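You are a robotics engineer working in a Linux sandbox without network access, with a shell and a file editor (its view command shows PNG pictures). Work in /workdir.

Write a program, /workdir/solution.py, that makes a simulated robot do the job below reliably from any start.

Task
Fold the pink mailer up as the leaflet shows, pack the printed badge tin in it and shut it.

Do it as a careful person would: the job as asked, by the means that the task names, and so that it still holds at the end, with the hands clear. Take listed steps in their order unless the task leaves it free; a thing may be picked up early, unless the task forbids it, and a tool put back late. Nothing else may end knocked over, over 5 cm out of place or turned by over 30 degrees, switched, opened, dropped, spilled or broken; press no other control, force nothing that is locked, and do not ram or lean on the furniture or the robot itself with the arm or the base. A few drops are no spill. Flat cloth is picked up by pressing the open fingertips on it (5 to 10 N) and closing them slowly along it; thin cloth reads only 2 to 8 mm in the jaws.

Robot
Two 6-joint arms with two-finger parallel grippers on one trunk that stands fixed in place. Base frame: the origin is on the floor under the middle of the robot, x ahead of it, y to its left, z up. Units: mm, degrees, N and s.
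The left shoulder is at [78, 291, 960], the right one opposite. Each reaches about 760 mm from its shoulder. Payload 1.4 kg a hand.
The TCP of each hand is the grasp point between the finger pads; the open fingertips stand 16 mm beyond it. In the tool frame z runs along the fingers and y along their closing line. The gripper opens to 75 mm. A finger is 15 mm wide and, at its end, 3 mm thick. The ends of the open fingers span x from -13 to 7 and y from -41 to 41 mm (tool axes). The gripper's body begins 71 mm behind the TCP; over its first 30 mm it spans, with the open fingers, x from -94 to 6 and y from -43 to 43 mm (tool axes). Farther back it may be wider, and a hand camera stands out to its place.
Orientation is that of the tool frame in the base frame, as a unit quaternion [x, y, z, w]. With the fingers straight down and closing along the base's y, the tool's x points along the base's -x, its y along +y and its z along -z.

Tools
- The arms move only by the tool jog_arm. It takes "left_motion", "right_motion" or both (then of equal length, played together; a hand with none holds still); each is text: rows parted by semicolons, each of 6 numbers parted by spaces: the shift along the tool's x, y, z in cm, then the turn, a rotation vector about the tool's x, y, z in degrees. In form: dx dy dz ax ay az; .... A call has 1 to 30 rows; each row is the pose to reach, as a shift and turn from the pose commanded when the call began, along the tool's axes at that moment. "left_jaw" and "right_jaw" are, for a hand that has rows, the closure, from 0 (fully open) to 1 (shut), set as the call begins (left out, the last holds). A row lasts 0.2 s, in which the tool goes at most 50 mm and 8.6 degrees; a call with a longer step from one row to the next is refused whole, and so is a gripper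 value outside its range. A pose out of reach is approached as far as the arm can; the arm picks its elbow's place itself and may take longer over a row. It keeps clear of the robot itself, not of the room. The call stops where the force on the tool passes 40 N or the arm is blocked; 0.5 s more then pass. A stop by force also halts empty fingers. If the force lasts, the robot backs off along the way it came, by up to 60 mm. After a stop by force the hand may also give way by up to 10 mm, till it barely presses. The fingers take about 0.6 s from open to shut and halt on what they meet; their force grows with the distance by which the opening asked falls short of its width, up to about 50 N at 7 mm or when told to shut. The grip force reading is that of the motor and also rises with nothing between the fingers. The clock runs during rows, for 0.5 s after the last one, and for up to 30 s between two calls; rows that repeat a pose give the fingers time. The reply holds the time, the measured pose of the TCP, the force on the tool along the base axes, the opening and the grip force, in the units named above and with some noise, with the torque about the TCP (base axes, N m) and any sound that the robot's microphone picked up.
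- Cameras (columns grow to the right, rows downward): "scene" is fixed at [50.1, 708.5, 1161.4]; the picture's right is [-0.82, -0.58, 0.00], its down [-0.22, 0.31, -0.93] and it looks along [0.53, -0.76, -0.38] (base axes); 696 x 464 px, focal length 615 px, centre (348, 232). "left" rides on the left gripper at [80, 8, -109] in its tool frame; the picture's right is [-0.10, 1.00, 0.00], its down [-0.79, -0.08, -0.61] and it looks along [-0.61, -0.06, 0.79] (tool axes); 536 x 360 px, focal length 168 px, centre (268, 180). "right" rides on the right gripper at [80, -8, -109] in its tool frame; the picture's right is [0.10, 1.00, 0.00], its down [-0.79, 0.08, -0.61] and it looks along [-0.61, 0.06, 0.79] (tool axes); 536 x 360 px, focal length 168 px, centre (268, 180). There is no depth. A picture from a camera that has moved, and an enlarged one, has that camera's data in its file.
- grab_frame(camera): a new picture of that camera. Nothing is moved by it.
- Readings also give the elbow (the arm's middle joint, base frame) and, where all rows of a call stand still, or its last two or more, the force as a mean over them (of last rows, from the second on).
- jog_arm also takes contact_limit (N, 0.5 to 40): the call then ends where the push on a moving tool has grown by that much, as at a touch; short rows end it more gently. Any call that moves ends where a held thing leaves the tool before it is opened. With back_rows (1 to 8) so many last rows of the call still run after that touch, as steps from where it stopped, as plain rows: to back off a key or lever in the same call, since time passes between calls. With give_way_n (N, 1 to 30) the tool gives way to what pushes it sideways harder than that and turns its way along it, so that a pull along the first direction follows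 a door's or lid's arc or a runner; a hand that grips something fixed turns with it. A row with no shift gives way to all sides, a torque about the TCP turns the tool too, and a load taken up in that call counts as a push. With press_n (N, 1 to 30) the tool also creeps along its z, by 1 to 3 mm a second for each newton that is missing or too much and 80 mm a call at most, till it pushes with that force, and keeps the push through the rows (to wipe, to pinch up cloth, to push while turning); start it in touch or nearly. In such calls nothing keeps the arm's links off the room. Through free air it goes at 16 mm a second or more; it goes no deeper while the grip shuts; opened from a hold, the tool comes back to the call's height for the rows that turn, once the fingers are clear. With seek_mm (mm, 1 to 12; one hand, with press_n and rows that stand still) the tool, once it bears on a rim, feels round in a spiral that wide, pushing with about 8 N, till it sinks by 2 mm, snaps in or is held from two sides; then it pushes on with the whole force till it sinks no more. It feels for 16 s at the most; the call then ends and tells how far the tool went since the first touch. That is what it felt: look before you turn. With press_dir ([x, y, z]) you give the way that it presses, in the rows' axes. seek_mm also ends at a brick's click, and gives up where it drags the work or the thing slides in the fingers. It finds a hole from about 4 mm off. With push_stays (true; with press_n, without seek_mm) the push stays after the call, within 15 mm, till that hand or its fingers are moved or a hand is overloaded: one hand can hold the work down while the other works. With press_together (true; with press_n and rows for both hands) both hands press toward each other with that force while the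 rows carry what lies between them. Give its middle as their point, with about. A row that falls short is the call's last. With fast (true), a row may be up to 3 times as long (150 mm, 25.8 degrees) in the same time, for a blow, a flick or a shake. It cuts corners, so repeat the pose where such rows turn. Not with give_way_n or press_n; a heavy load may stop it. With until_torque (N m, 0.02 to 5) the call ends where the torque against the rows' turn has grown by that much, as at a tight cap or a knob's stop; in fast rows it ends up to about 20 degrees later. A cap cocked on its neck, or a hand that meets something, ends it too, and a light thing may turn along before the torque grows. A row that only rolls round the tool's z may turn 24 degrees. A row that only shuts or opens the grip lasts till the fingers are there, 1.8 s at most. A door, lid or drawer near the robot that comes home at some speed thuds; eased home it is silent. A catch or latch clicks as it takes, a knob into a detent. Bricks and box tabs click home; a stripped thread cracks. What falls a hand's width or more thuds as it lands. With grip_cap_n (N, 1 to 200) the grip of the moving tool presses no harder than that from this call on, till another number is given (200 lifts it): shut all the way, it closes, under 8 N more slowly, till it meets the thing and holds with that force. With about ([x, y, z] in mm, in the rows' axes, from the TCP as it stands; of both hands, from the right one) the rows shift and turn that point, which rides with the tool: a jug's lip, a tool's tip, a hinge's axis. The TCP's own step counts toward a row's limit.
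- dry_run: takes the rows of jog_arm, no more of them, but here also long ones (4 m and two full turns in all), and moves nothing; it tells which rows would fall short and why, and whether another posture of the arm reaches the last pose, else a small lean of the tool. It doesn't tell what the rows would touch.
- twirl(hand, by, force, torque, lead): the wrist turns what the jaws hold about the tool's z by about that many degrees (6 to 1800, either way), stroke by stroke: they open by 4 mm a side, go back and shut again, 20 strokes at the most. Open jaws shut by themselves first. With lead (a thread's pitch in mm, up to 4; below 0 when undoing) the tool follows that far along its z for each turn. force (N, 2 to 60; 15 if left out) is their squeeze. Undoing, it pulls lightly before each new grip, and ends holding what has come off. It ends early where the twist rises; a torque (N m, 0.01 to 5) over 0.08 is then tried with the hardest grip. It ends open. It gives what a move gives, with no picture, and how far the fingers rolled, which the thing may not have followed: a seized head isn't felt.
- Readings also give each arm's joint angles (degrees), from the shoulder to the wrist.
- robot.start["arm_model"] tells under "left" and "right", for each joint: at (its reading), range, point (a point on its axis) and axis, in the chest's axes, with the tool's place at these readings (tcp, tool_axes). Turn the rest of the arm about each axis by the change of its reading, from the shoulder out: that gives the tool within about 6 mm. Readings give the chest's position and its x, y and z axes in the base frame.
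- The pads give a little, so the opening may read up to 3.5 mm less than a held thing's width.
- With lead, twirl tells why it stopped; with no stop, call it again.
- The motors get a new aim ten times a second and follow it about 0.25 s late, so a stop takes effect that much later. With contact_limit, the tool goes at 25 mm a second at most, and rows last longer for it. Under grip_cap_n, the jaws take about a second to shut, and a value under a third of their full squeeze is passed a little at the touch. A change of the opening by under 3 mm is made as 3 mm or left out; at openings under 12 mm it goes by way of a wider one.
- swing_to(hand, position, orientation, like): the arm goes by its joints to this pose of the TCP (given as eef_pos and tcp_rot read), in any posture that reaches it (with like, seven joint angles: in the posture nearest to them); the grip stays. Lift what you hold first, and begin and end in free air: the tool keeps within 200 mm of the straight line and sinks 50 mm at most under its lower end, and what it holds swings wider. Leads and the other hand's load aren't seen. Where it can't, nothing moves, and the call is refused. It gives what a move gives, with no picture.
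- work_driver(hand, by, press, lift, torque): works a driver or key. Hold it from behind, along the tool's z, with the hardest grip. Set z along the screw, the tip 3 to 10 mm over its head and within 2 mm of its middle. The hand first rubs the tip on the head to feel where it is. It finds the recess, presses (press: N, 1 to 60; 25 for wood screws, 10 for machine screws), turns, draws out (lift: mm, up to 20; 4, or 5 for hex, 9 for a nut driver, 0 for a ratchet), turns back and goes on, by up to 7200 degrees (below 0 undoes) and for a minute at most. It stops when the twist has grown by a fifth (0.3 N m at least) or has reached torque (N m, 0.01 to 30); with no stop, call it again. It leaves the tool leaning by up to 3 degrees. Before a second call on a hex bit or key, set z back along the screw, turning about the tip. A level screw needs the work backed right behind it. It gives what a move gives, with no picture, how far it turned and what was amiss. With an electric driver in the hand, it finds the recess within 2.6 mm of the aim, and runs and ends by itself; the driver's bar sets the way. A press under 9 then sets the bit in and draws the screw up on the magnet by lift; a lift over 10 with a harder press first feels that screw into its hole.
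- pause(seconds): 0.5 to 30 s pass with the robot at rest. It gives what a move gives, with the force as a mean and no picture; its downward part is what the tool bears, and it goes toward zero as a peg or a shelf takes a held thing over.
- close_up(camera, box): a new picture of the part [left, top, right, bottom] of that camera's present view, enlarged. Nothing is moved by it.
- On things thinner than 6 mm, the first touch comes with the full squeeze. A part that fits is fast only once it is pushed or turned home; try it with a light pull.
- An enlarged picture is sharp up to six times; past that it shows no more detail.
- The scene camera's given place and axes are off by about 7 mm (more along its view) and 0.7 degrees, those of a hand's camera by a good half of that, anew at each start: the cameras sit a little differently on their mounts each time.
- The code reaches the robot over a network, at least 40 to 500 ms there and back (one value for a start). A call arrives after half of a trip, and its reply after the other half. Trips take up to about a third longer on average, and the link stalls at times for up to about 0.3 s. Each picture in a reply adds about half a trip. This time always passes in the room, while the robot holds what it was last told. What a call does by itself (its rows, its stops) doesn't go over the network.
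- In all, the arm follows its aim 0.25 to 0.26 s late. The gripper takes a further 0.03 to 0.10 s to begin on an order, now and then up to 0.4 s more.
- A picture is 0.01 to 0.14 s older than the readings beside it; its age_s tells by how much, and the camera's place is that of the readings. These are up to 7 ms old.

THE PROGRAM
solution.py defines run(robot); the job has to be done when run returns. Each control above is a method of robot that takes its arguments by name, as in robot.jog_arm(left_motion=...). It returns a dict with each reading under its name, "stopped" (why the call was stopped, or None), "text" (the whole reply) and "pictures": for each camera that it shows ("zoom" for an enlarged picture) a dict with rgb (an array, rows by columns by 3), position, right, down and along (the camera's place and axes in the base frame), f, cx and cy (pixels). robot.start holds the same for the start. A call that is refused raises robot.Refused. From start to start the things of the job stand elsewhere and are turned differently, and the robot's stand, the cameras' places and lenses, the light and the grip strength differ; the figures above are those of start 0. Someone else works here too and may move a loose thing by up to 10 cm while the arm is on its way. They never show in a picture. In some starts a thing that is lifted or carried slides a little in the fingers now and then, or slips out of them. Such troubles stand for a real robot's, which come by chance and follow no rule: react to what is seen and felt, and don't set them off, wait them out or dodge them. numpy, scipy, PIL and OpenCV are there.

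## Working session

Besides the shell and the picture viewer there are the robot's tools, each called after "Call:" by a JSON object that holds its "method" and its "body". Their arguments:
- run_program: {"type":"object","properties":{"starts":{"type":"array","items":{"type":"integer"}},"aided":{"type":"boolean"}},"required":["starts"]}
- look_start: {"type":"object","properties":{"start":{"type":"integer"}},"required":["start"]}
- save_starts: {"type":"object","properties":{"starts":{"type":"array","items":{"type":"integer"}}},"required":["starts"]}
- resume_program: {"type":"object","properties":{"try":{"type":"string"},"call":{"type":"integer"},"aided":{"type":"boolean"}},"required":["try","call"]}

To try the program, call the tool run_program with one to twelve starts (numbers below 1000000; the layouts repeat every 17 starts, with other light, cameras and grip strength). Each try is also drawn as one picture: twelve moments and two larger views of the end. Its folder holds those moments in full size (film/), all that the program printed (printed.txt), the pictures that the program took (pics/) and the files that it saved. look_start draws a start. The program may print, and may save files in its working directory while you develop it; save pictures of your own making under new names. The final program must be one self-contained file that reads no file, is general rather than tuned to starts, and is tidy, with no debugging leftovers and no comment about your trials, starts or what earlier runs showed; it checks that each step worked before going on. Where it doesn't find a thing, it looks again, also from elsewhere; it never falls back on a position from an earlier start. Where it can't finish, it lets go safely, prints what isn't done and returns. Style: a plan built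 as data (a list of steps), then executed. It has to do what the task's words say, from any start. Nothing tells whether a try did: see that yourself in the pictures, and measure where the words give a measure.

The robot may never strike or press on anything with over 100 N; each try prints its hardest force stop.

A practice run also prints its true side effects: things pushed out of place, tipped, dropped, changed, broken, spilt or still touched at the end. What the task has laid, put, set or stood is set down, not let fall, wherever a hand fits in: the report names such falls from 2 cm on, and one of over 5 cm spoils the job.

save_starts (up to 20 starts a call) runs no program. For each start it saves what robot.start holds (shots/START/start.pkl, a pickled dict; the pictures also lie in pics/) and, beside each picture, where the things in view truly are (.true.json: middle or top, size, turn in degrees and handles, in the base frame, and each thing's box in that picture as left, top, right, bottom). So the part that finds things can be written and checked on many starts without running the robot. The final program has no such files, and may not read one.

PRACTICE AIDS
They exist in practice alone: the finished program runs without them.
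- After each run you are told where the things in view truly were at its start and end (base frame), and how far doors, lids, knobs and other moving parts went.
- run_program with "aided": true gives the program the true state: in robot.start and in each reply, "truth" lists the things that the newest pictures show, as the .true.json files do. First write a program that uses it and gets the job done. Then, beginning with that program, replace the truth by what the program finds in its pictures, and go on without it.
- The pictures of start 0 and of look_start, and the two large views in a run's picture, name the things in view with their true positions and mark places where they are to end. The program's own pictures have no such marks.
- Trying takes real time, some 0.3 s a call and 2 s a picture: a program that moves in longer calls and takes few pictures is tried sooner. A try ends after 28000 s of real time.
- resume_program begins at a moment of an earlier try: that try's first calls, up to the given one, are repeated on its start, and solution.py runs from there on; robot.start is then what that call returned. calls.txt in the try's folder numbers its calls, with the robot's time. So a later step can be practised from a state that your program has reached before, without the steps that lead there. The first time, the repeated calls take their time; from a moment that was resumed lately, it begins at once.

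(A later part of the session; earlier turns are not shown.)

View /workdir/runs/047_start10/end_z.png

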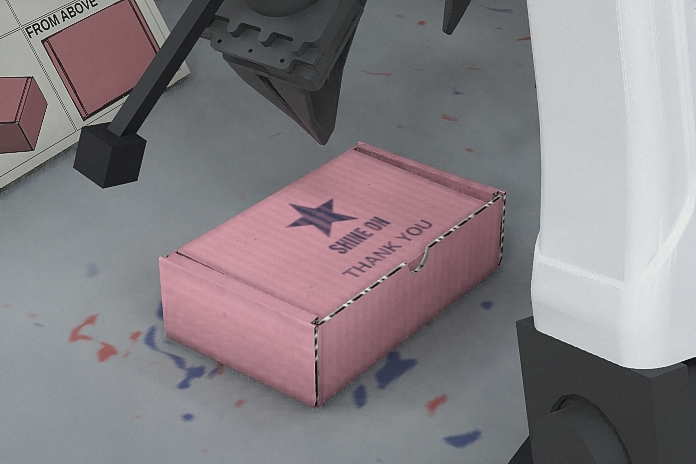

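```bash
cd /workdir
cat calib1.py; echo ------; cat calib2.py; echo -----; cat util.py; ls runs/007_start10 | head -50
```

```text
exec(open('src/kin.py').read()+open('src/box.py').read()+open('src/dev.py').read())
import glob,sys
from scipy.optimize import least_squares
from scipy.ndimage import map_coordinates, gaussian_filter
def rim():
    P=[];N=[]
    for n,(_,_,_,o) in PANELS.items():
        for a,b in zip(o,np.roll(o,-1,0)):
            L=np.linalg.norm(b-a);k=int(L/4)
            nn=np.array([(b-a)[1],-(b-a)[0]])/L
            for t in (np.arange(k)+.5)/max(k,1):
                p=a+(b-a)*t
                if any(cv2.pointPolygonTest(q[3].astype(np.float32),tuple(p+nn*dd),False)>=0 for q in PANELS.values() for dd in (1,6)): continue
                P.append([*p,BOARD]);N.append([*nn,0])
    return np.array(P),np.array(N)
RP,RN=rim()
def campose(p): return pose(Rotation.from_matrix(np.column_stack([p['right'],p['down'],p['along']])).as_matrix(),p['position'])
def prj(p,C,P):
    q=apply(inv(C),P); return q[:,:2]/q[:,2:]*p['f']+[p['cx']-.5,p['cy']-.5],q[:,2]
def exp6(v): return pose(Rotation.from_rotvec(v[3:],degrees=True).as_matrix(),v[:3])
def log6(T): return np.r_[T[:3,3],Rotation.from_matrix(T[:3,:3]).as_rotvec(degrees=True)]
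def fitcam(p,B):
    im=p['rgb'].astype(float); F=gaussian_filter(im[...,0]-im[...,1],0.7); G=im.mean(2)
    C=inv(B)@campose(p);h,w=F.shape
    for reach in (25,20,12,8,5,3,2,2):
        uv,z=prj(p,C,RP); t=prj(p,C,RP+np.cross(Z,RN))[0]-uv; n=np.c_[t[:,1],-t[:,0]]; n/=np.linalg.norm(n,axis=1)[:,None]
        n*=np.sign(((prj(p,C,RP+RN)[0]-uv)*n).sum(1))[:,None]
        s=np.arange(-reach,reach+.1,.5); S=uv[:,None]+n[:,None]*s[None,:,None]
        pr=map_coordinates(F,[S[...,1],S[...,0]],order=1,mode='nearest')
        g=pr[:,:-2]-pr[:,2:]; k=g.argmax(1); 
        W=np.clip(g-0.4*g.max(1)[:,None],0,None)*(abs(np.arange(g.shape[1])-k[:,None])<4); off=(W*s[1:-1]).sum(1)/(W.sum(1)+1e-9)
        ok=(g.max(1)>8)&(z>20)&(uv>3).all(1)&(uv<[w-4,h-4]).all(1)
        tg=uv+n*off[:,None]
        r=least_squares(lambda v:np.r_[((prj(p,C@exp6(v),RP[ok])[0]-tg[ok])*n[ok]).sum(1),v*.05],np.zeros(6),loss='cauchy',f_scale=reach/6)
        C=C@exp6(r.x)
    return B@C,np.median(abs(r.fun)),(abs(r.fun)<.7).sum()
if __name__=='__main__':
  out={}
  for run in sys.argv[1:]:
    for f in sorted(glob.glob(run+'/*[0-9].pkl')):
        p=pickle.load(open(f,'rb')); B=pose(turn(Z,-92.9),[350.1,52,740]); h='left' if 'left' in f else 'right'
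        C,e,n=fitcam(p,B); T=C@inv(campose(p))@p['read'][h]
        out[f]=(h,C,campose(p),p['read'][h],p['cmd'][h],p['last'],e,n)
        if f[-6]=='0' and f[-5] in '0123': print(f[-12:],round(e,2),n,apply(T,[0,0,16])-apply(p['read'][h],[0,0,16]),log6(inv(p['read'][h])@T)[3:])
  pickle.dump(out,open('tmp/cal.pkl','wb'))
------
from calib1 import *
np.set_printoptions(precision=2)
D=pickle.load(open('tmp/cal.pkl','rb'))
def grav(h,q,com=(-40,0,-115)):
    T=arm_points(h,q)[-1]; return jacobian(h,q,apply(T,com))[:3].T@-Z/100
for run in ('start10','start27'):
  for h in SIDE:
    S=[v for k,v in D.items() if run in k and v[0]==h and v[7]>120]
    Q=[joints(h,v[3])[0] for v in S]; G=np.array([grav(h,q) for q in Q]); DQ=np.array([q-joints(h,v[4])[0] for q,v in zip(Q,S)])
    SG=np.sign(DQ); SG[:,1:3]=0; S2=np.tanh(G*30)
    def res(x):
        r=[]
        for i,v in enumerate(S):
            T=exp6(x[24:30])@arm_points(h,Q[i]+x[:6]+x[6:12]*SG[i]+x[12:18]*G[i]+np.r_[0,0,0,x[30:33]]*S2[i])[-1]
            Tm=v[1]@exp6(x[18:24])@inv(v[2])@v[3]
            r+=list(log6(inv(T)@Tm)*[1,1,1,3,3,3])
        return np.r_[r,x[:6]*.1,x[6:12]*.3,x[12:18]*.3,x[18:21]*.05,x[21:24]*.3,x[24:27]*.02,x[27:30]*100,x[30:]*.3]
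    r=least_squares(res,np.zeros(33));x=r.x
    print(run,h,' off',x[:6],'back',x[6:12],x[30:],'flex',x[12:18],'\n   cam',x[18:24],'base',x[24:27],'rms',np.sqrt((r.fun[:6*len(S)].reshape(-1,6)**2).mean(0)))
    if run=='start10' and h=='right':
      for i,v in enumerate(S[:8]):
        J=jacobian(h,Q[i],v[3][:3,3]); J[:3]/=1000
        print(J.T@np.r_[v[5][h+'_wrist_force'],v[5][h+'_wrist_torque']],DQ[i],v[5][h+'_wrist_torque'], np.delete(v[5][h+'_joint angles'],2)-Q[i])
-----
import numpy as np, cv2, pickle, json
from PIL import Image
def proj(p,X):
    d=np.asarray(X,float)-np.asarray(p['position'])
    z=d@np.asarray(p['along'])
    return np.stack([p['cx']+p['f']*(d@np.asarray(p['right']))/z,p['cy']+p['f']*(d@np.asarray(p['down']))/z],-1)
def rect(p,c,yaw,x0,x1,y0,y1,s,z):
    xs=np.arange(x0,x1,1/s);ys=np.arange(y1,y0,-1/s)
    gx,gy=np.meshgrid(xs,ys);a=np.radians(yaw)
    X=np.stack([c[0]+gx*np.cos(a)-gy*np.sin(a),c[1]+gx*np.sin(a)+gy*np.cos(a),0*gx+z],-1)
    uv=(proj(p,X)-0.5).astype(np.float32)
    im=cv2.remap(p['rgb'],uv[...,0],uv[...,1],cv2.INTER_LINEAR)
    h,w=p['rgb'].shape[:2]
    ok=(uv[...,0]>1)&(uv[...,0]<w-2)&(uv[...,1]>1)&(uv[...,1]<h-2)
    return im,ok
calls.txt
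film
film.png
left00.pkl
left00.png
left01.pkl
left01.png
left02.pkl
left02.png
left03.pkl
left03.png
left04.pkl
left04.png
left05.pkl
left05.png
left06.pkl
left06.png
left07.pkl
left07.png
left08.pkl
left08.png
left09.pkl
left09.png
left10.pkl
left10.png
left11.pkl
left11.png
left12.pkl
left12.png
left13.pkl
left13.png
left14.pkl
left14.png
left15.pkl
left15.png
left16.pkl
left16.png
left17.pkl
left17.png
left18.pkl
left18.png
left19.pkl
left19.png
left_open.pkl
left_open.png
left_shut.pkl
left_shut.png
log.txt
pics
printed.txt
```

```bash
cd /workdir; ls; wc -l src/* exp/*.py *.py
```

```text
__pycache__
calib1.py
calib2.py
calib3.py
crop.py
exp
fake.py
fitbody.py
fitbody2.py
last.sh
mk.sh
mont.py
pics
res.sh
runs
shots
sites.py
solution.py
src
start0
tmp
util.py
    55 src/box.py
    77 src/dev.py
    63 src/geo.py
    80 src/kin.py
    42 src/lab.py
    71 src/mot.py
    24 src/shape.py
   198 exp/acts.py
    16 exp/e1.py
     9 exp/e10.py
     5 exp/e11.py
     6 exp/e12.py
     8 exp/e13.py
     7 exp/e14.py
     6 exp/e15.py
     4 exp/e16.py
    13 exp/e2.py
    24 exp/e3.py
    17 exp/e4.py
    28 exp/e5.py
    36 exp/e6.py
    25 exp/e7.py
     5 exp/e8.py
     8 exp/e9.py
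    45 calib1.py
    23 calib2.py
    15 calib3.py
     9 crop.py
    53 fake.py
    29 fitbody.py
    15 fitbody2.py
    15 mont.py
    21 sites.py
   591 solution.py
    15 util.py
  1658 total
```

```bash
cd /workdir; cat src/kin.py src/box.py src/geo.py
```

```text
import math

import cv2
import numpy as np
from scipy.spatial.transform import Rotation, Slerp

SIDE = {"left": 1.0, "right": -1.0}
TABLE = 740.0


def unit(v):
    v = np.asarray(v, float)
    return v / np.linalg.norm(v)


def turn(axis, degrees):
    return Rotation.from_rotvec(unit(axis) * math.radians(degrees)).as_matrix()


def pose(rot=np.eye(3), at=(0, 0, 0)):
    out = np.eye(4)
    out[:3, :3], out[:3, 3] = rot, at
    return out


def apply(frame, points):
    return np.asarray(points, float) @ frame[:3, :3].T + frame[:3, 3]


inv = np.linalg.inv
X, Y, Z = np.eye(3)

HAND_DOWN = np.diag([-1.0, 1.0, -1.0])
JOINT_RANGE = np.array([[-148, 173], [-88, 118], [2, 175], [-88, 88], [2, 178], [-118, 118]], float)
UPPER_ARM, FOREARM, FOREARM_RISE = 264.0, math.hypot(245, 60), math.atan2(60, 245)
WRIST_LINK, WRIST_IN_TOOL = 74.0, np.array([-44.0, 0.0, -166.3])


def arm_points(hand, q):
    """Shoulder, elbow, the two wrist points and the tool pose at six joint angles."""
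    s = SIDE[hand]
    rot = turn(Z, -s * q[0])
    shoulder = np.array([60, 300 * s, 960]) + 20 * rot[:, 0]
    rot = rot @ turn(Y, q[1])
    elbow = shoulder + UPPER_ARM * rot[:, 2]
    rot = rot @ turn(Y, q[2] - 90)
    wrist = elbow + rot @ [245, 0, 60]
    rot = rot @ turn(Y, q[3] - 90)
    hub = wrist - WRIST_LINK * rot[:, 2]
    rot = rot @ turn(X, s * (q[4] - 90)) @ turn(Z, s * q[5]) @ HAND_DOWN
    return shoulder, elbow, wrist, hub, pose(rot, hub - rot @ WRIST_IN_TOOL)


def joints(hand, tool):
    """Joint angles that give a tool pose, and their least distance from a limit in degrees."""
    s = SIDE[hand]
    hub = apply(tool, WRIST_IN_TOOL) - [60, 300 * s, 960]
    azimuth = math.degrees(math.atan2(hub[1], hub[0]))
    m = turn(Z, -azimuth) @ tool[:3, :3] @ HAND_DOWN
    pitch, lean, roll = math.atan2(m[0, 2], m[2, 2]), -math.asin(np.clip(m[1, 2], -1, 1)), math.atan2(m[1, 0], m[1, 1])
    out = math.hypot(hub[0], hub[1]) - 20 + WRIST_LINK * math.sin(pitch)
    up = hub[2] + WRIST_LINK * math.cos(pitch)
    lacking = math.hypot(out, up) - (UPPER_ARM + FOREARM - 2)
    bend = math.acos(np.clip((out ** 2 + up ** 2 - UPPER_ARM ** 2 - FOREARM ** 2) / (2 * UPPER_ARM * FOREARM), -1, 1))
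    lift = math.atan2(out, up) - math.atan2(FOREARM * math.sin(bend), UPPER_ARM + FOREARM * math.cos(bend))
    elbow = bend + FOREARM_RISE
    q = np.degrees([0, lift, elbow, pitch - lift - elbow + math.pi, s * lean + math.pi / 2, s * roll])
    q[0] = -s * azimuth
    q[3] = (q[3] + 180) % 360 - 180
    return q, min((q - JOINT_RANGE[:, 0]).min(), (JOINT_RANGE[:, 1] - q).min(), -lacking / 2)


def jacobian(hand, q, point):
    """How a point on the tool moves (mm) and the tool turns (rad) for a radian of each joint."""
    s = SIDE[hand]
    shoulder, elbow, wrist, hub, tool = arm_points(hand, q)
    across = turn(Z, -s * q[0])[:, 1]
    axes = np.array([-s * Z, across, across, across, s * np.cross(across, unit(wrist - hub)), -s * tool[:3, 2]])
    centres = np.array([(60, 300 * s, 960), shoulder, elbow, wrist, hub, hub])
    return np.vstack([np.cross(axes, point - centres).T, axes.T])


# The mailer's own frame: origin on the table under the middle of its floor, x to its right, y toward the lid.
BOARD = 2.8


def both_halves(half):
    return half + [(-x, y) for x, y in reversed(half) if x]


def die_cut():
    """Panels of the flat blank: name -> (parent, point on the crease, way out from the crease, outline)."""
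    ear = [(91, 60.1), (139.2, 60.3), (143, 64.2), (143, 91.5), (117.4, 105.8), (91, 107.3)]
    wing = [(82.9, 112.6), (89.8, 114.2), (96.3, 117.5), (105.7, 125.7), (112.1, 133.6), (123.4, 152.5),
            (126.7, 160), (126.7, 197.9), (82.9, 213.4)]
    inner = [(153.3, 53.6), (204.8, 50.6), (204.8, 41.2), (207.8, 38.7), (207.8, 20.9), (204.8, 18.5)]
    outer = [(93.2, 56.5), (99.4, 58), (147.1, 58)]
    panels = {
        "floor": (None, (0, 0), (0, 0), both_halves([(93.2, -56.5), (93.2, 56.5)])),
        "front": ("floor", (0, -56.5), (0, -1), both_halves(
            [(0, -98.3), (4.7, -99.3), (9.6, -104), (10.9, -109.3), (91, -109.3), (91, -56.5)])),
        "back": ("floor", (0, 56.5), (0, 1), both_halves([(91, 56.5), (91, 109.4)])),
        "lid": ("back", (0, 109.4), (0, 1), both_halves([(82.9, 109.4), (82.9, 219.9)])),
        "tuck": ("lid", (0, 219.1), (0, 1), both_halves(
            [(77.8, 219.9), (77.8, 246.4), (76.5, 253), (71.9, 260.1), (64.7, 265), (57.1, 266.8)])),
    }
    for side, s in (("left", -1), ("right", 1)):
        for name, parent, crease, outline in (
                ("front ear", "front", 90.0, [(x, -y) for x, y in ear]),
                ("back ear", "back", 90.0, ear),
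                ("wing", "lid", 81.9, wing),
                ("outer", "floor", 93.2, outer + [(x, -y) for x, y in reversed(outer)]),
                ("top", side + " outer", 146.3, [(147.1, 53.6), (153.3, 53.6), (153.3, -53.6), (147.1, -53.6)]),
                ("inner", side + " top", 153.3, inner + [(x, -y) for x, y in reversed(inner)])):
            panels[f"{side} {name}"] = (parent, (s * crease, 0), (s, 0), [(s * x, y) for x, y in outline])
    for name, (parent, crease, way, outline) in panels.items():
        outline = np.array(outline, float)
        if cv2.contourArea(outline.astype(np.float32), True) < 0:
            outline = outline[::-1]
        panels[name] = (parent, np.array([*crease, BOARD / 2]), np.array([*way, 0.0]), outline)
    return panels


PANELS = die_cut()
SLOTS = [np.array([(84.7, 18), (89.6, 18), (89.6, 41.6), (84.7, 41.6)]) * (sx, sy) for sx in (-1, 1) for sy in (-1, 1)]


def panel_frames(angles):
    """For each panel, the move that takes it from the flat blank to its place at these crease angles."""
    frames = {"floor": np.eye(4)}
    for name, (parent, crease, way, _) in PANELS.items():
        if parent:
            rot = turn((way[1], -way[0], 0), angles.get(name, 0.0))
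            frames[name] = frames[parent] @ pose(rot, crease - rot @ crease)
    return frames


OUT = {"left": -1.0, "right": 1.0}
OTHER = {"left": "right", "right": "left"}
UPRIGHT = np.array([[0.0, -1, 0], [-1, 0, 0], [0, 0, -1]])
TIP = 16.0


def attitude(hand, tilt=0.0, lean=0.0, spin=0.0):
    """Tool axes in the mailer's frame: tilted outward, leant to the robot, camera spun from the front outward."""
    return turn(X, lean) @ turn(Y, OUT[hand] * tilt) @ turn(Z, OUT[hand] * spin) @ UPRIGHT


def at_tip(rot, point, opening=0.0, toward=None, corner=0.0):
    """The tool pose that puts the middle of the fingertips, or the tip on the given side, at a point."""
    aside = 0.0 if toward is None else np.sign(rot[:, 1] @ toward) * opening / 2
    return pose(rot, np.asarray(point, float) - rot @ (corner, aside, TIP))


def finger_points(length):
    depth = np.arange(0, length + 0.1, 2.0)
    back, thick = np.interp(depth, (0, 49, 78), (-6, -48, -94)), np.interp(depth, (0, 27, 70), (1.8, 6.7, 22))
    return np.vstack([np.c_[6 + (back - 6) * along, thick * out, TIP - depth]
                      for along, out in ((0, 0), (0, 1), (0.25, 1), (0.5, 1), (0.75, 0.8), (1, 0.6), (1, 0))])


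def inside(outline, points):
    a, b = outline[:, None], np.roll(outline, -1, 0)[:, None]
    x, y = points[:, 0], points[:, 1]
    crossing = (a[..., 1] > y) != (b[..., 1] > y)
    left = ((b - a)[..., 0] * (y - a[..., 1]) - (b - a)[..., 1] * (x - a[..., 0])) * np.sign((b - a)[..., 1]) > 0
    return (crossing & left).sum(0) % 2 == 1


def touch(panel, angles, spot, rot, face=-1, opening=0.0, toward=None, length=10.0):
    """The tool pose at which the fingers just touch a panel's outer (-1) or inner (1) face at a spot."""
    frame = panel_frames(angles)[panel]
    tool = at_tip(rot, apply(frame, (*spot, BOARD / 2 * (1 + face))), opening, toward)
    finger = finger_points(length) + (0, opening / 2, 0)
    points = apply(inv(frame) @ tool, np.vstack([finger, finger * (1, -1, 1)]))
    points = points[inside(PANELS[panel][3], points)]
    sunk = (face * (BOARD / 2 * (1 + face) - points[:, 2])).max(initial=0.0)
    return pose(at=face * sunk * frame[:3, 2]) @ tool


def steps(a, b, step=6.0):
    return np.linspace(a, b, int(abs(b - a) / step) + 2)


def astride(panel, angles, spot, rot):
    """The tool pose, as near to an attitude as can be, with the fingertips on either side of a spot of a panel."""
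    frame = panel_frames(angles)[panel]
    across = frame[:3, 2] * np.sign(frame[:3, 2] @ rot[:, 1])
    along = unit(rot[:, 2] - across * (across @ rot[:, 2]))
    return at_tip(np.column_stack([np.cross(across, along), across, along]), apply(frame, (*spot, BOARD / 2)))


def backed(tool, mm):
    return tool @ pose(at=(0, 0, -mm))


def shifted(tool, *by):
    return pose(at=by) @ tool
```

```bash
cd /workdir; cat src/dev.py src/mot.py src/lab.py src/shape.py; cat mk.sh res.sh
```

```text
import pickle
from PIL import Image
np.set_printoptions(precision=1,suppress=True,linewidth=200)
def between(a,b,t):
    r=Rotation.from_matrix(a[:3,:3].T@b[:3,:3]).as_rotvec()
    return pose(a[:3,:3]@Rotation.from_rotvec(r*t).as_matrix(),a[:3,3]*(1-t)+b[:3,3]*t)
def gap(a,b):
    return np.linalg.norm(a[:3,3]-b[:3,3]),np.degrees(Rotation.from_matrix(a[:3,:3].T@b[:3,:3]).magnitude())
class Dev:
    def __init__(s,robot):
        s.r=robot; s.last=robot.start; s.P={}; s.T={}; s.n=0; s.f=open('log.txt','w')
        s.cmd={h:s.read(h) for h in SIDE}; s.take(robot.start); s.n=0
    def log(s,*a): print(f'[{s.n}]',*a,file=s.f,flush=True)
    def take(s,r):
        s.n+=1
        if 'left_eef_pos' in r: s.last=r
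        for t in (r.get('truth') or []): s.T[t['name'].replace('pink mailer ','')]=dict(t,n=s.n)
        if r.get('stopped'): s.log('STOPPED',r['stopped'])
        for l in r['text'].split('\n'):
            if l and not l.startswith(('left','right','chest','t:')) and 'pictures' not in r or 'reach' in l or 'sound' in l or 'heard' in l or 'click' in l: s.log(l[:200])
        return r
    def read(s,h):
        return pose(Rotation.from_quat(s.last[h+'_tcp_rot']).as_matrix(),s.last[h+'_eef_pos'])
    def swing(s,h,T):
        s.take(s.r.swing_to(hand=h,position=T[:3,3].tolist(),orientation=Rotation.from_matrix(T[:3,:3]).as_quat().tolist()))
        s.cmd[h]=T
    def go(s,left=None,right=None,mm=30,deg=8,lj=None,rj=None,**kw):
        paths={h:([p] if isinstance(p,np.ndarray) else list(p)) for h,p in (('left',left),('right',right)) if p is not None}
        jaw={'left':lj,'right':rj}
        for h in SIDE:
            if jaw[h] is not None and h not in paths: paths[h]=[s.cmd[h]]
        n=max(map(len,paths.values()))
        for h in paths: paths[h]=[s.cmd[h]]+paths[h]+[paths[h][-1]]*(n-len(paths[h]))
        rows={h:[] for h in paths}
        for i in range(n):
            k=max(1,max(int(np.ceil(max(np.divide(gap(p[i],p[i+1]),(mm,deg))))) for p in paths.values()))
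            for h,p in paths.items(): rows[h]+=[between(p[i],p[i+1],(j+1)/k) for j in range(k)]
        N=len(rows[h])
        for a in range(0,N,30):
            args=dict(kw)
            for h in rows:
                D=[inv(s.cmd[h])@T for T in rows[h][a:a+30]]
                args[h+'_motion']=';'.join(' '.join(f'{v:.4f}' for v in [*d[:3,3]/10,*Rotation.from_matrix(d[:3,:3]).as_rotvec(degrees=True)]) for d in D)
                if jaw[h] is not None: args[h+'_jaw']=jaw[h]
                s.cmd[h]=rows[h][a:a+30][-1]
            r=s.take(s.r.jog_arm(**args))
            if r['stopped'] or 'out of reach' in r['text']:
                for h in rows: s.cmd[h]=s.read(h)
                break
        return r
    def st(s,h,tag=''):
        a=s.read(h);c=s.cmd[h]
        s.log(tag,h,'cmd',c[:3,3],'err',a[:3,3]-c[:3,3],Rotation.from_matrix(a[:3,:3]@c[:3,:3].T).as_rotvec(degrees=True),'F',s.last[h+'_wrist_force'],'gap',s.last[h+'_finger_gap'])
    def pic(s,name,cam,box=None):
        r=s.take(s.r.close_up(camera=cam,box=[int(v) for v in box]) if box is not None else s.r.grab_frame(camera=cam))
        p=dict(list(r['pictures'].values())[0]); p['read']={h:s.read(h) for h in SIDE}; p['truth']=dict(s.T); p['cmd']=dict(s.cmd);p['last']={k:v for k,v in s.last.items() if k not in('pictures','truth')}
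        Image.fromarray(p['rgb']).save(name+'.png'); pickle.dump(p,open(name+'.pkl','wb'))
        return p
    def zoom(s,name,at,size):
        p=s.scene; d=np.asarray(at)-p['position']; z=d@p['along']
        u=p['cx']+p['f']*(d@p['right'])/z; v=p['cy']+p['f']*(d@p['down'])/z; w=min(size*p['f']/z/2,347)
        u=np.clip(u,w,696-w);v=np.clip(v,w*2/3,464-w*2/3)
        return s.pic(name,'scene',[u-w,v-w*2/3,u+w,v+w*2/3])
    def angles(s,tag=''):
        m=s.T['pink mailer']
        s.log(tag,'BOX',m['centre'],m['yaw'],m['tilt'],{k:v['now'] for k,v in s.T.items() if 'now' in v and v['n']>=s.n-1 and abs(v['now'])>0.4})
def tool(tip,z,x,off=(0,0,16)):
    z=unit(z); x=unit(np.asarray(x,float)-z*(z@np.asarray(x,float))); R=np.column_stack([x,np.cross(z,x),z])
    return pose(R,np.asarray(tip,float)-R@off)
def boxframe(d):
    m=d.T['pink mailer']; return pose(turn(Z,m['yaw']),[m['centre'][0],m['centre'][1],740])
def sn(a): return math.sin(math.radians(a))
def cs(a): return math.cos(math.radians(a))

def tipst(d,B,h,tag=''):
    a=apply(inv(B)@d.read(h),[0,0,16]);c=apply(inv(B)@d.cmd[h],[0,0,16])
    d.log(tag,h[0],'cmd',c,'is',a,'F',B[:3,:3].T@d.last[h+'_wrist_force'],'gap',d.last[h+'_finger_gap'])
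STIFF=np.array([80,80,80,10,10,10.])
FLEX=np.array([0,.11,.10,.33,.29,0]); PLAY=np.array([.17,0,0,0,.05,.04]); DROP=np.array([0,0,0,.11,.07,0])
def weight_arms(h,q):
    return jacobian(h,q,apply(arm_points(h,q)[-1],(-40,0,-115)))[:3].T@-Z/100
CAL={'left':([0.22,-0.82,-0.1,-1.16,0.45,1.28],[0,.16,.12,.21,.41,0],[-2,1.62,-1.2]),'right':([0.16,-0.41,0.12,2.15,0.27,1.33],[0,.05,.11,.46,.15,0],[12.76,-2.16,-.43])}
class Mot(Dev):
    def __init__(s,robot):
        super().__init__(robot); s.scene=SCENE
        s.way={h:np.zeros(6) for h in SIDE}; s.push={h:np.zeros(3) for h in SIDE}; s.aim={h:s.true(h) for h in SIDE}; s.rec=[]
    def q(s,h): return joints(h,s.read(h))[0]
    def off(s,h,q,way):
        g=weight_arms(h,q); return CAL[h][0]+CAL[h][1]*g+DROP*np.tanh(g*30)-PLAY*way
    def true(s,h):
        q=s.q(h); return pose(at=CAL[h][2])@arm_points(h,q+s.off(h,q,s.way[h]))[-1]
    def mv(s,left=None,right=None,mm=25,deg=7,lj=None,rj=None,lf=None,rf=None,**kw):
        paths={h:([p] if isinstance(p,np.ndarray) else list(p)) for h,p in (('left',left),('right',right)) if p is not None}
        jaw={'left':lj,'right':rj}; F={'left':lf,'right':rf}
        for h in SIDE:
            if (jaw[h] is not None or F[h] is not None) and h not in paths: paths[h]=[s.aim[h]]*3
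        n=max(map(len,paths.values()))
        for h in paths: paths[h]=[s.aim[h]]+paths[h]+[paths[h][-1]]*(n-len(paths[h]))
        rows={h:[] for h in paths}; fs={h:[] for h in paths}
        for h in paths:
            f=np.array(s.push[h] if F[h] is None else F[h],float).reshape(-1,3); F[h]=[s.push[h]]+list(f)+[f[-1]]*(n-len(f))
        for i in range(n):
            k=max(1,max(int(np.ceil(max(np.divide(gap(p[i],p[i+1]),(mm,deg))))) for p in paths.values()))
            k=max(k,max(int(np.ceil(np.linalg.norm(F[h][i+1]-F[h][i])/2.5)) for h in paths))
            for h,p in paths.items(): rows[h]+=[between(p[i],p[i+1],(j+1)/k) for j in range(k)]; fs[h]+=[F[h][i]+(F[h][i+1]-F[h][i])*(j+1)/k for j in range(k)]
        out={}
        for h in rows:
            q0=joints(h,pose(at=-np.array(CAL[h][2]))@s.aim[h])[0]; out[h]=[]; f1=fs[h][-1]; worst=99
            for i,T in enumerate(rows[h]):
                Tb=pose(at=-np.array(CAL[h][2]))@T
                q,m=joints(h,Tb); worst=min(worst,m); s.way[h]=np.clip(s.way[h]+(q-q0)/.08,-1,1); q0=q
                g=abs(weight_arms(h,q)); fr=np.array([.26,.22*g[1],.22*g[2],.45,.45,.42])
                f=fs[h][i]
                ff=np.degrees(jacobian(h,q,apply(Tb,[0,0,16]))[:3].T@f/1000/STIFF)
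                qm=q-s.off(h,q,s.way[h]); qc=qm+fr*s.way[h]+ff
                out[h].append(arm_points(h,qc)[-1])
            if worst<3: s.log('MARGIN',h,worst,q)
            s.aim[h]=rows[h][-1]; s.push[h]=f1; s.rec.append([h,qm,qc,s.way[h].copy(),f1,mm])
        r=s.go(left=out.get('left'),right=out.get('right'),mm=49,deg=8.5,lj=lj,rj=rj,**kw)
        for rec in s.rec[-len(rows):]: rec+=[s.q(rec[0]),s.last[rec[0]+'_wrist_force'],s.n]
        pickle.dump(s.rec,open('rec.pkl','wb'))
        if r['stopped'] or 'out of reach' in r['text']: raise SystemError('stopped')
        return r
    def tip(s,B,h,tag='',off=(0,0,16)):
        a=apply(inv(B)@s.true(h),off);c=apply(inv(B)@s.aim[h],off)
        s.log(tag,h[0],'aim',c,'err',a-c,'F',B[:3,:3].T@s.last[h+'_wrist_force'],'gap',s.last[h+'_finger_gap'])
SCENE={k:np.array(v) for k,v in {'position': [2.1, 612.1, 1208.1], 'right': [-0.8625, -0.5061, 0.0], 'down': [-0.2303, 0.3925, -0.8905], 'along': [0.4507, -0.768, -0.455], 'f': 607.3, 'cx': 348.0, 'cy': 232.0, 'age_s': 0.038}.items()}
RESUME=None
def _take(s,r,_t=Dev.take):
    r=_t(s,r)
    if hasattr(s,'aim'):
        s.states=getattr(s,'states',{}); s.states[s.n]=pickle.dumps({k:getattr(s,k) for k in ('cmd','aim','way','push','T','n')}); pickle.dump(s.states,open('states.pkl','wb'))
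    return r
Mot.take=_take
def begin(robot):
    d=Mot(robot)
    if RESUME:
        d.__dict__.update(pickle.loads(RESUME))
    return d
_i=Dev.__init__
def _init(s,robot):
    if 'left_eef_pos' not in robot.start:
        class Rb:
            start=robot.pause(seconds=.5)
            def __getattr__(self,k): return getattr(robot,k)
        _i(s,Rb()); global RESUME; st=pickle.loads(RESUME); st['n']+=1; RESUME=pickle.dumps(st)
    else: _i(s,robot)
Dev.__init__=_init
class Lab(Mot):
    """moves in the box frame; state from truth"""
    B=None; ang={}; opening=None
    def m(s,h,path=None,gap=None,f=None,mm=20,states=None,**kw):
        if s.opening is None: s.opening={k:s.last[k+'_finger_gap'] for k in SIDE}
        if gap is not None: s.opening[h]=gap
        if isinstance(path,np.ndarray): path=[path]
        a={h:None if path is None else [s.B@p for p in path],h[0]+'j':None if gap is None else 1-gap/75,h[0]+'f':None if f is None else np.array(f,float)@s.B[:3,:3].T}
        return s.mv(mm=mm,**a,**kw)
    def here(s,h): return inv(s.B)@s.aim[h]
    def look(s,name,cams=('left','right'),keep=True):
        n0=s.n
        for c in cams:
            if c=='zoom': s.zoom(f'{name}_z',s.B[:3,3]+[0,0,40],420)
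            else: s.pic(f'{name}_{c[0]}',c)
        ang=dict(s.ang); seen={}
        for k,v in s.T.items():
            if 'now' in v and v['n']>n0:
                k=k.replace(' wall top',' top').replace(' wall','').replace('lid wing','wing').replace(' flap',''); ang[k]=v['now']; seen[k]=v
        m=s.T['pink mailer']; B=pose(turn(Z,m['yaw']),[*m['centre'][:2],740]); fr=panel_frames(ang)
        P=[(0,0,0)];Q=[m['centre']]
        for k,v in seen.items():
            par,cr,way,o=PANELS[k]
            if par=='floor' or (par in seen and PANELS[par][0]=='floor' and 'ear' not in k): P.append(apply(fr[k],cr));Q.append(v['pivot'])
        if len(P)>2:
            from scipy.optimize import least_squares
            x=least_squares(lambda x:np.r_[(apply(pose(turn(Z,x[2]),[*x[:2],740]),P)-Q)[:,:2].ravel(),x[2]-m['yaw']],[*m['centre'][:2],m['yaw']]).x
            B=pose(turn(Z,x[2]),[*x[:2],740])
        s.log(name,'BOX',B[:2,3],round(math.degrees(math.atan2(B[1,0],B[0,0])),1),'z',m['centre'][2],'tilt',m['tilt'],' '.join(f"{''.join(w[0] for w in k.split()) if ' ' in k else k}={ang[k]:.0f}" for k in PANELS if k in seen and abs(ang[k])>.5))
        s.ang=ang
        if keep: s.B=B
def _take(s,r,_t=Dev.take):
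    r=_t(s,r)
    return r
Lab.take=_take
def mark(d,name):
    r=d.take(d.r.pause(seconds=.5)); d.states=getattr(d,'states',{})
    d.states[d.n]=pickle.dumps({k:getattr(d,k) for k in ('cmd','aim','way','push','T','n','B','ang','opening')}); pickle.dump(d.states,open('states.pkl','wb')); d.log('MARK',name)
def begin(robot):
    d=Lab(robot); d.B=pose(turn(Z,-92.9),[350.1,52,740])
    if RESUME: d.__dict__.update(pickle.loads(RESUME))
    return d
def finger_spheres():
    out=[]
    for z in (15,12,8,4,0,-5,-11,-18,-26,-34,-43,-52,-60):
        back=np.interp(z,[-62,-33,16],[-94,-48,-6]); th=np.interp(z,[-54,-11,16],[22,6.7,2])
        for x in np.linspace(5,back+1,max(3,int((6-back)/7))):
            t=max(2,th*np.interp(x,[back,back/2,6],[.3,1,1]))
            out.append((min(x,6-t/2),t/2,z,t/2))
    return np.array(out)
FING=finger_spheres()
def hand_spheres(h,T,opening,arm=True):
    s=SIDE[h]; f=FING+[0,opening/2,0,0]
    P=list(f)+list(f*[1,-1,1,1])
    P+=[(x,y,-80,9) for x in np.linspace(-85,-3,7) for y in np.linspace(-34,34,6)]
    P+=[(-44,0,z,30) for z in (-105,-125,-145,-166)]
    P+=[(x,8*s,-122,7) for x in range(-10,80,12)]+[(88,8*s,-120,18)]
    P=np.array(P); P[:,:3]=apply(T,P[:,:3])
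    if not arm: return P
    q=joints(h,T)[0]; sh,el,wr,hub,_=arm_points(h,q); ac=turn(Z,-s*q[0])[:,1]; fw=np.cross(ac,unit(wr-hub))
    E=[(*(hub+fw*50),32),(*(hub+fw*25),30),(*((hub+wr)/2),33),(*wr,36)]+[(*(wr+(el-wr)*t),34) for t in (.15,.3,.45,.6,.8,1)]
    return np.vstack([P,E])
def arms_gap(TL,gl,TR,gr):
    a=hand_spheres('left',TL,gl);b=hand_spheres('right',TR,gr)
    d=np.linalg.norm(a[:,None,:3]-b[None,:,:3],axis=-1)-a[:,None,3]-b[None,:,3]
    return d.min(),np.unravel_index(d.argmin(),d.shape)
#!/bin/bash
cd /workdir; cat src/kin.py src/box.py src/geo.py src/dev.py src/mot.py src/lab.py exp/acts.py "$@" > solution.py; python3 -m py_compile solution.py
#!/bin/bash
# res.sh run call exp
cd /workdir; python3 -c "
import pickle,glob; print('RESUME='+repr(pickle.load(open(glob.glob('runs/$1*/states.pkl')[0],'rb'))[$2]))" > tmp/resume.py; ./mk.sh tmp/resume.py $3
```

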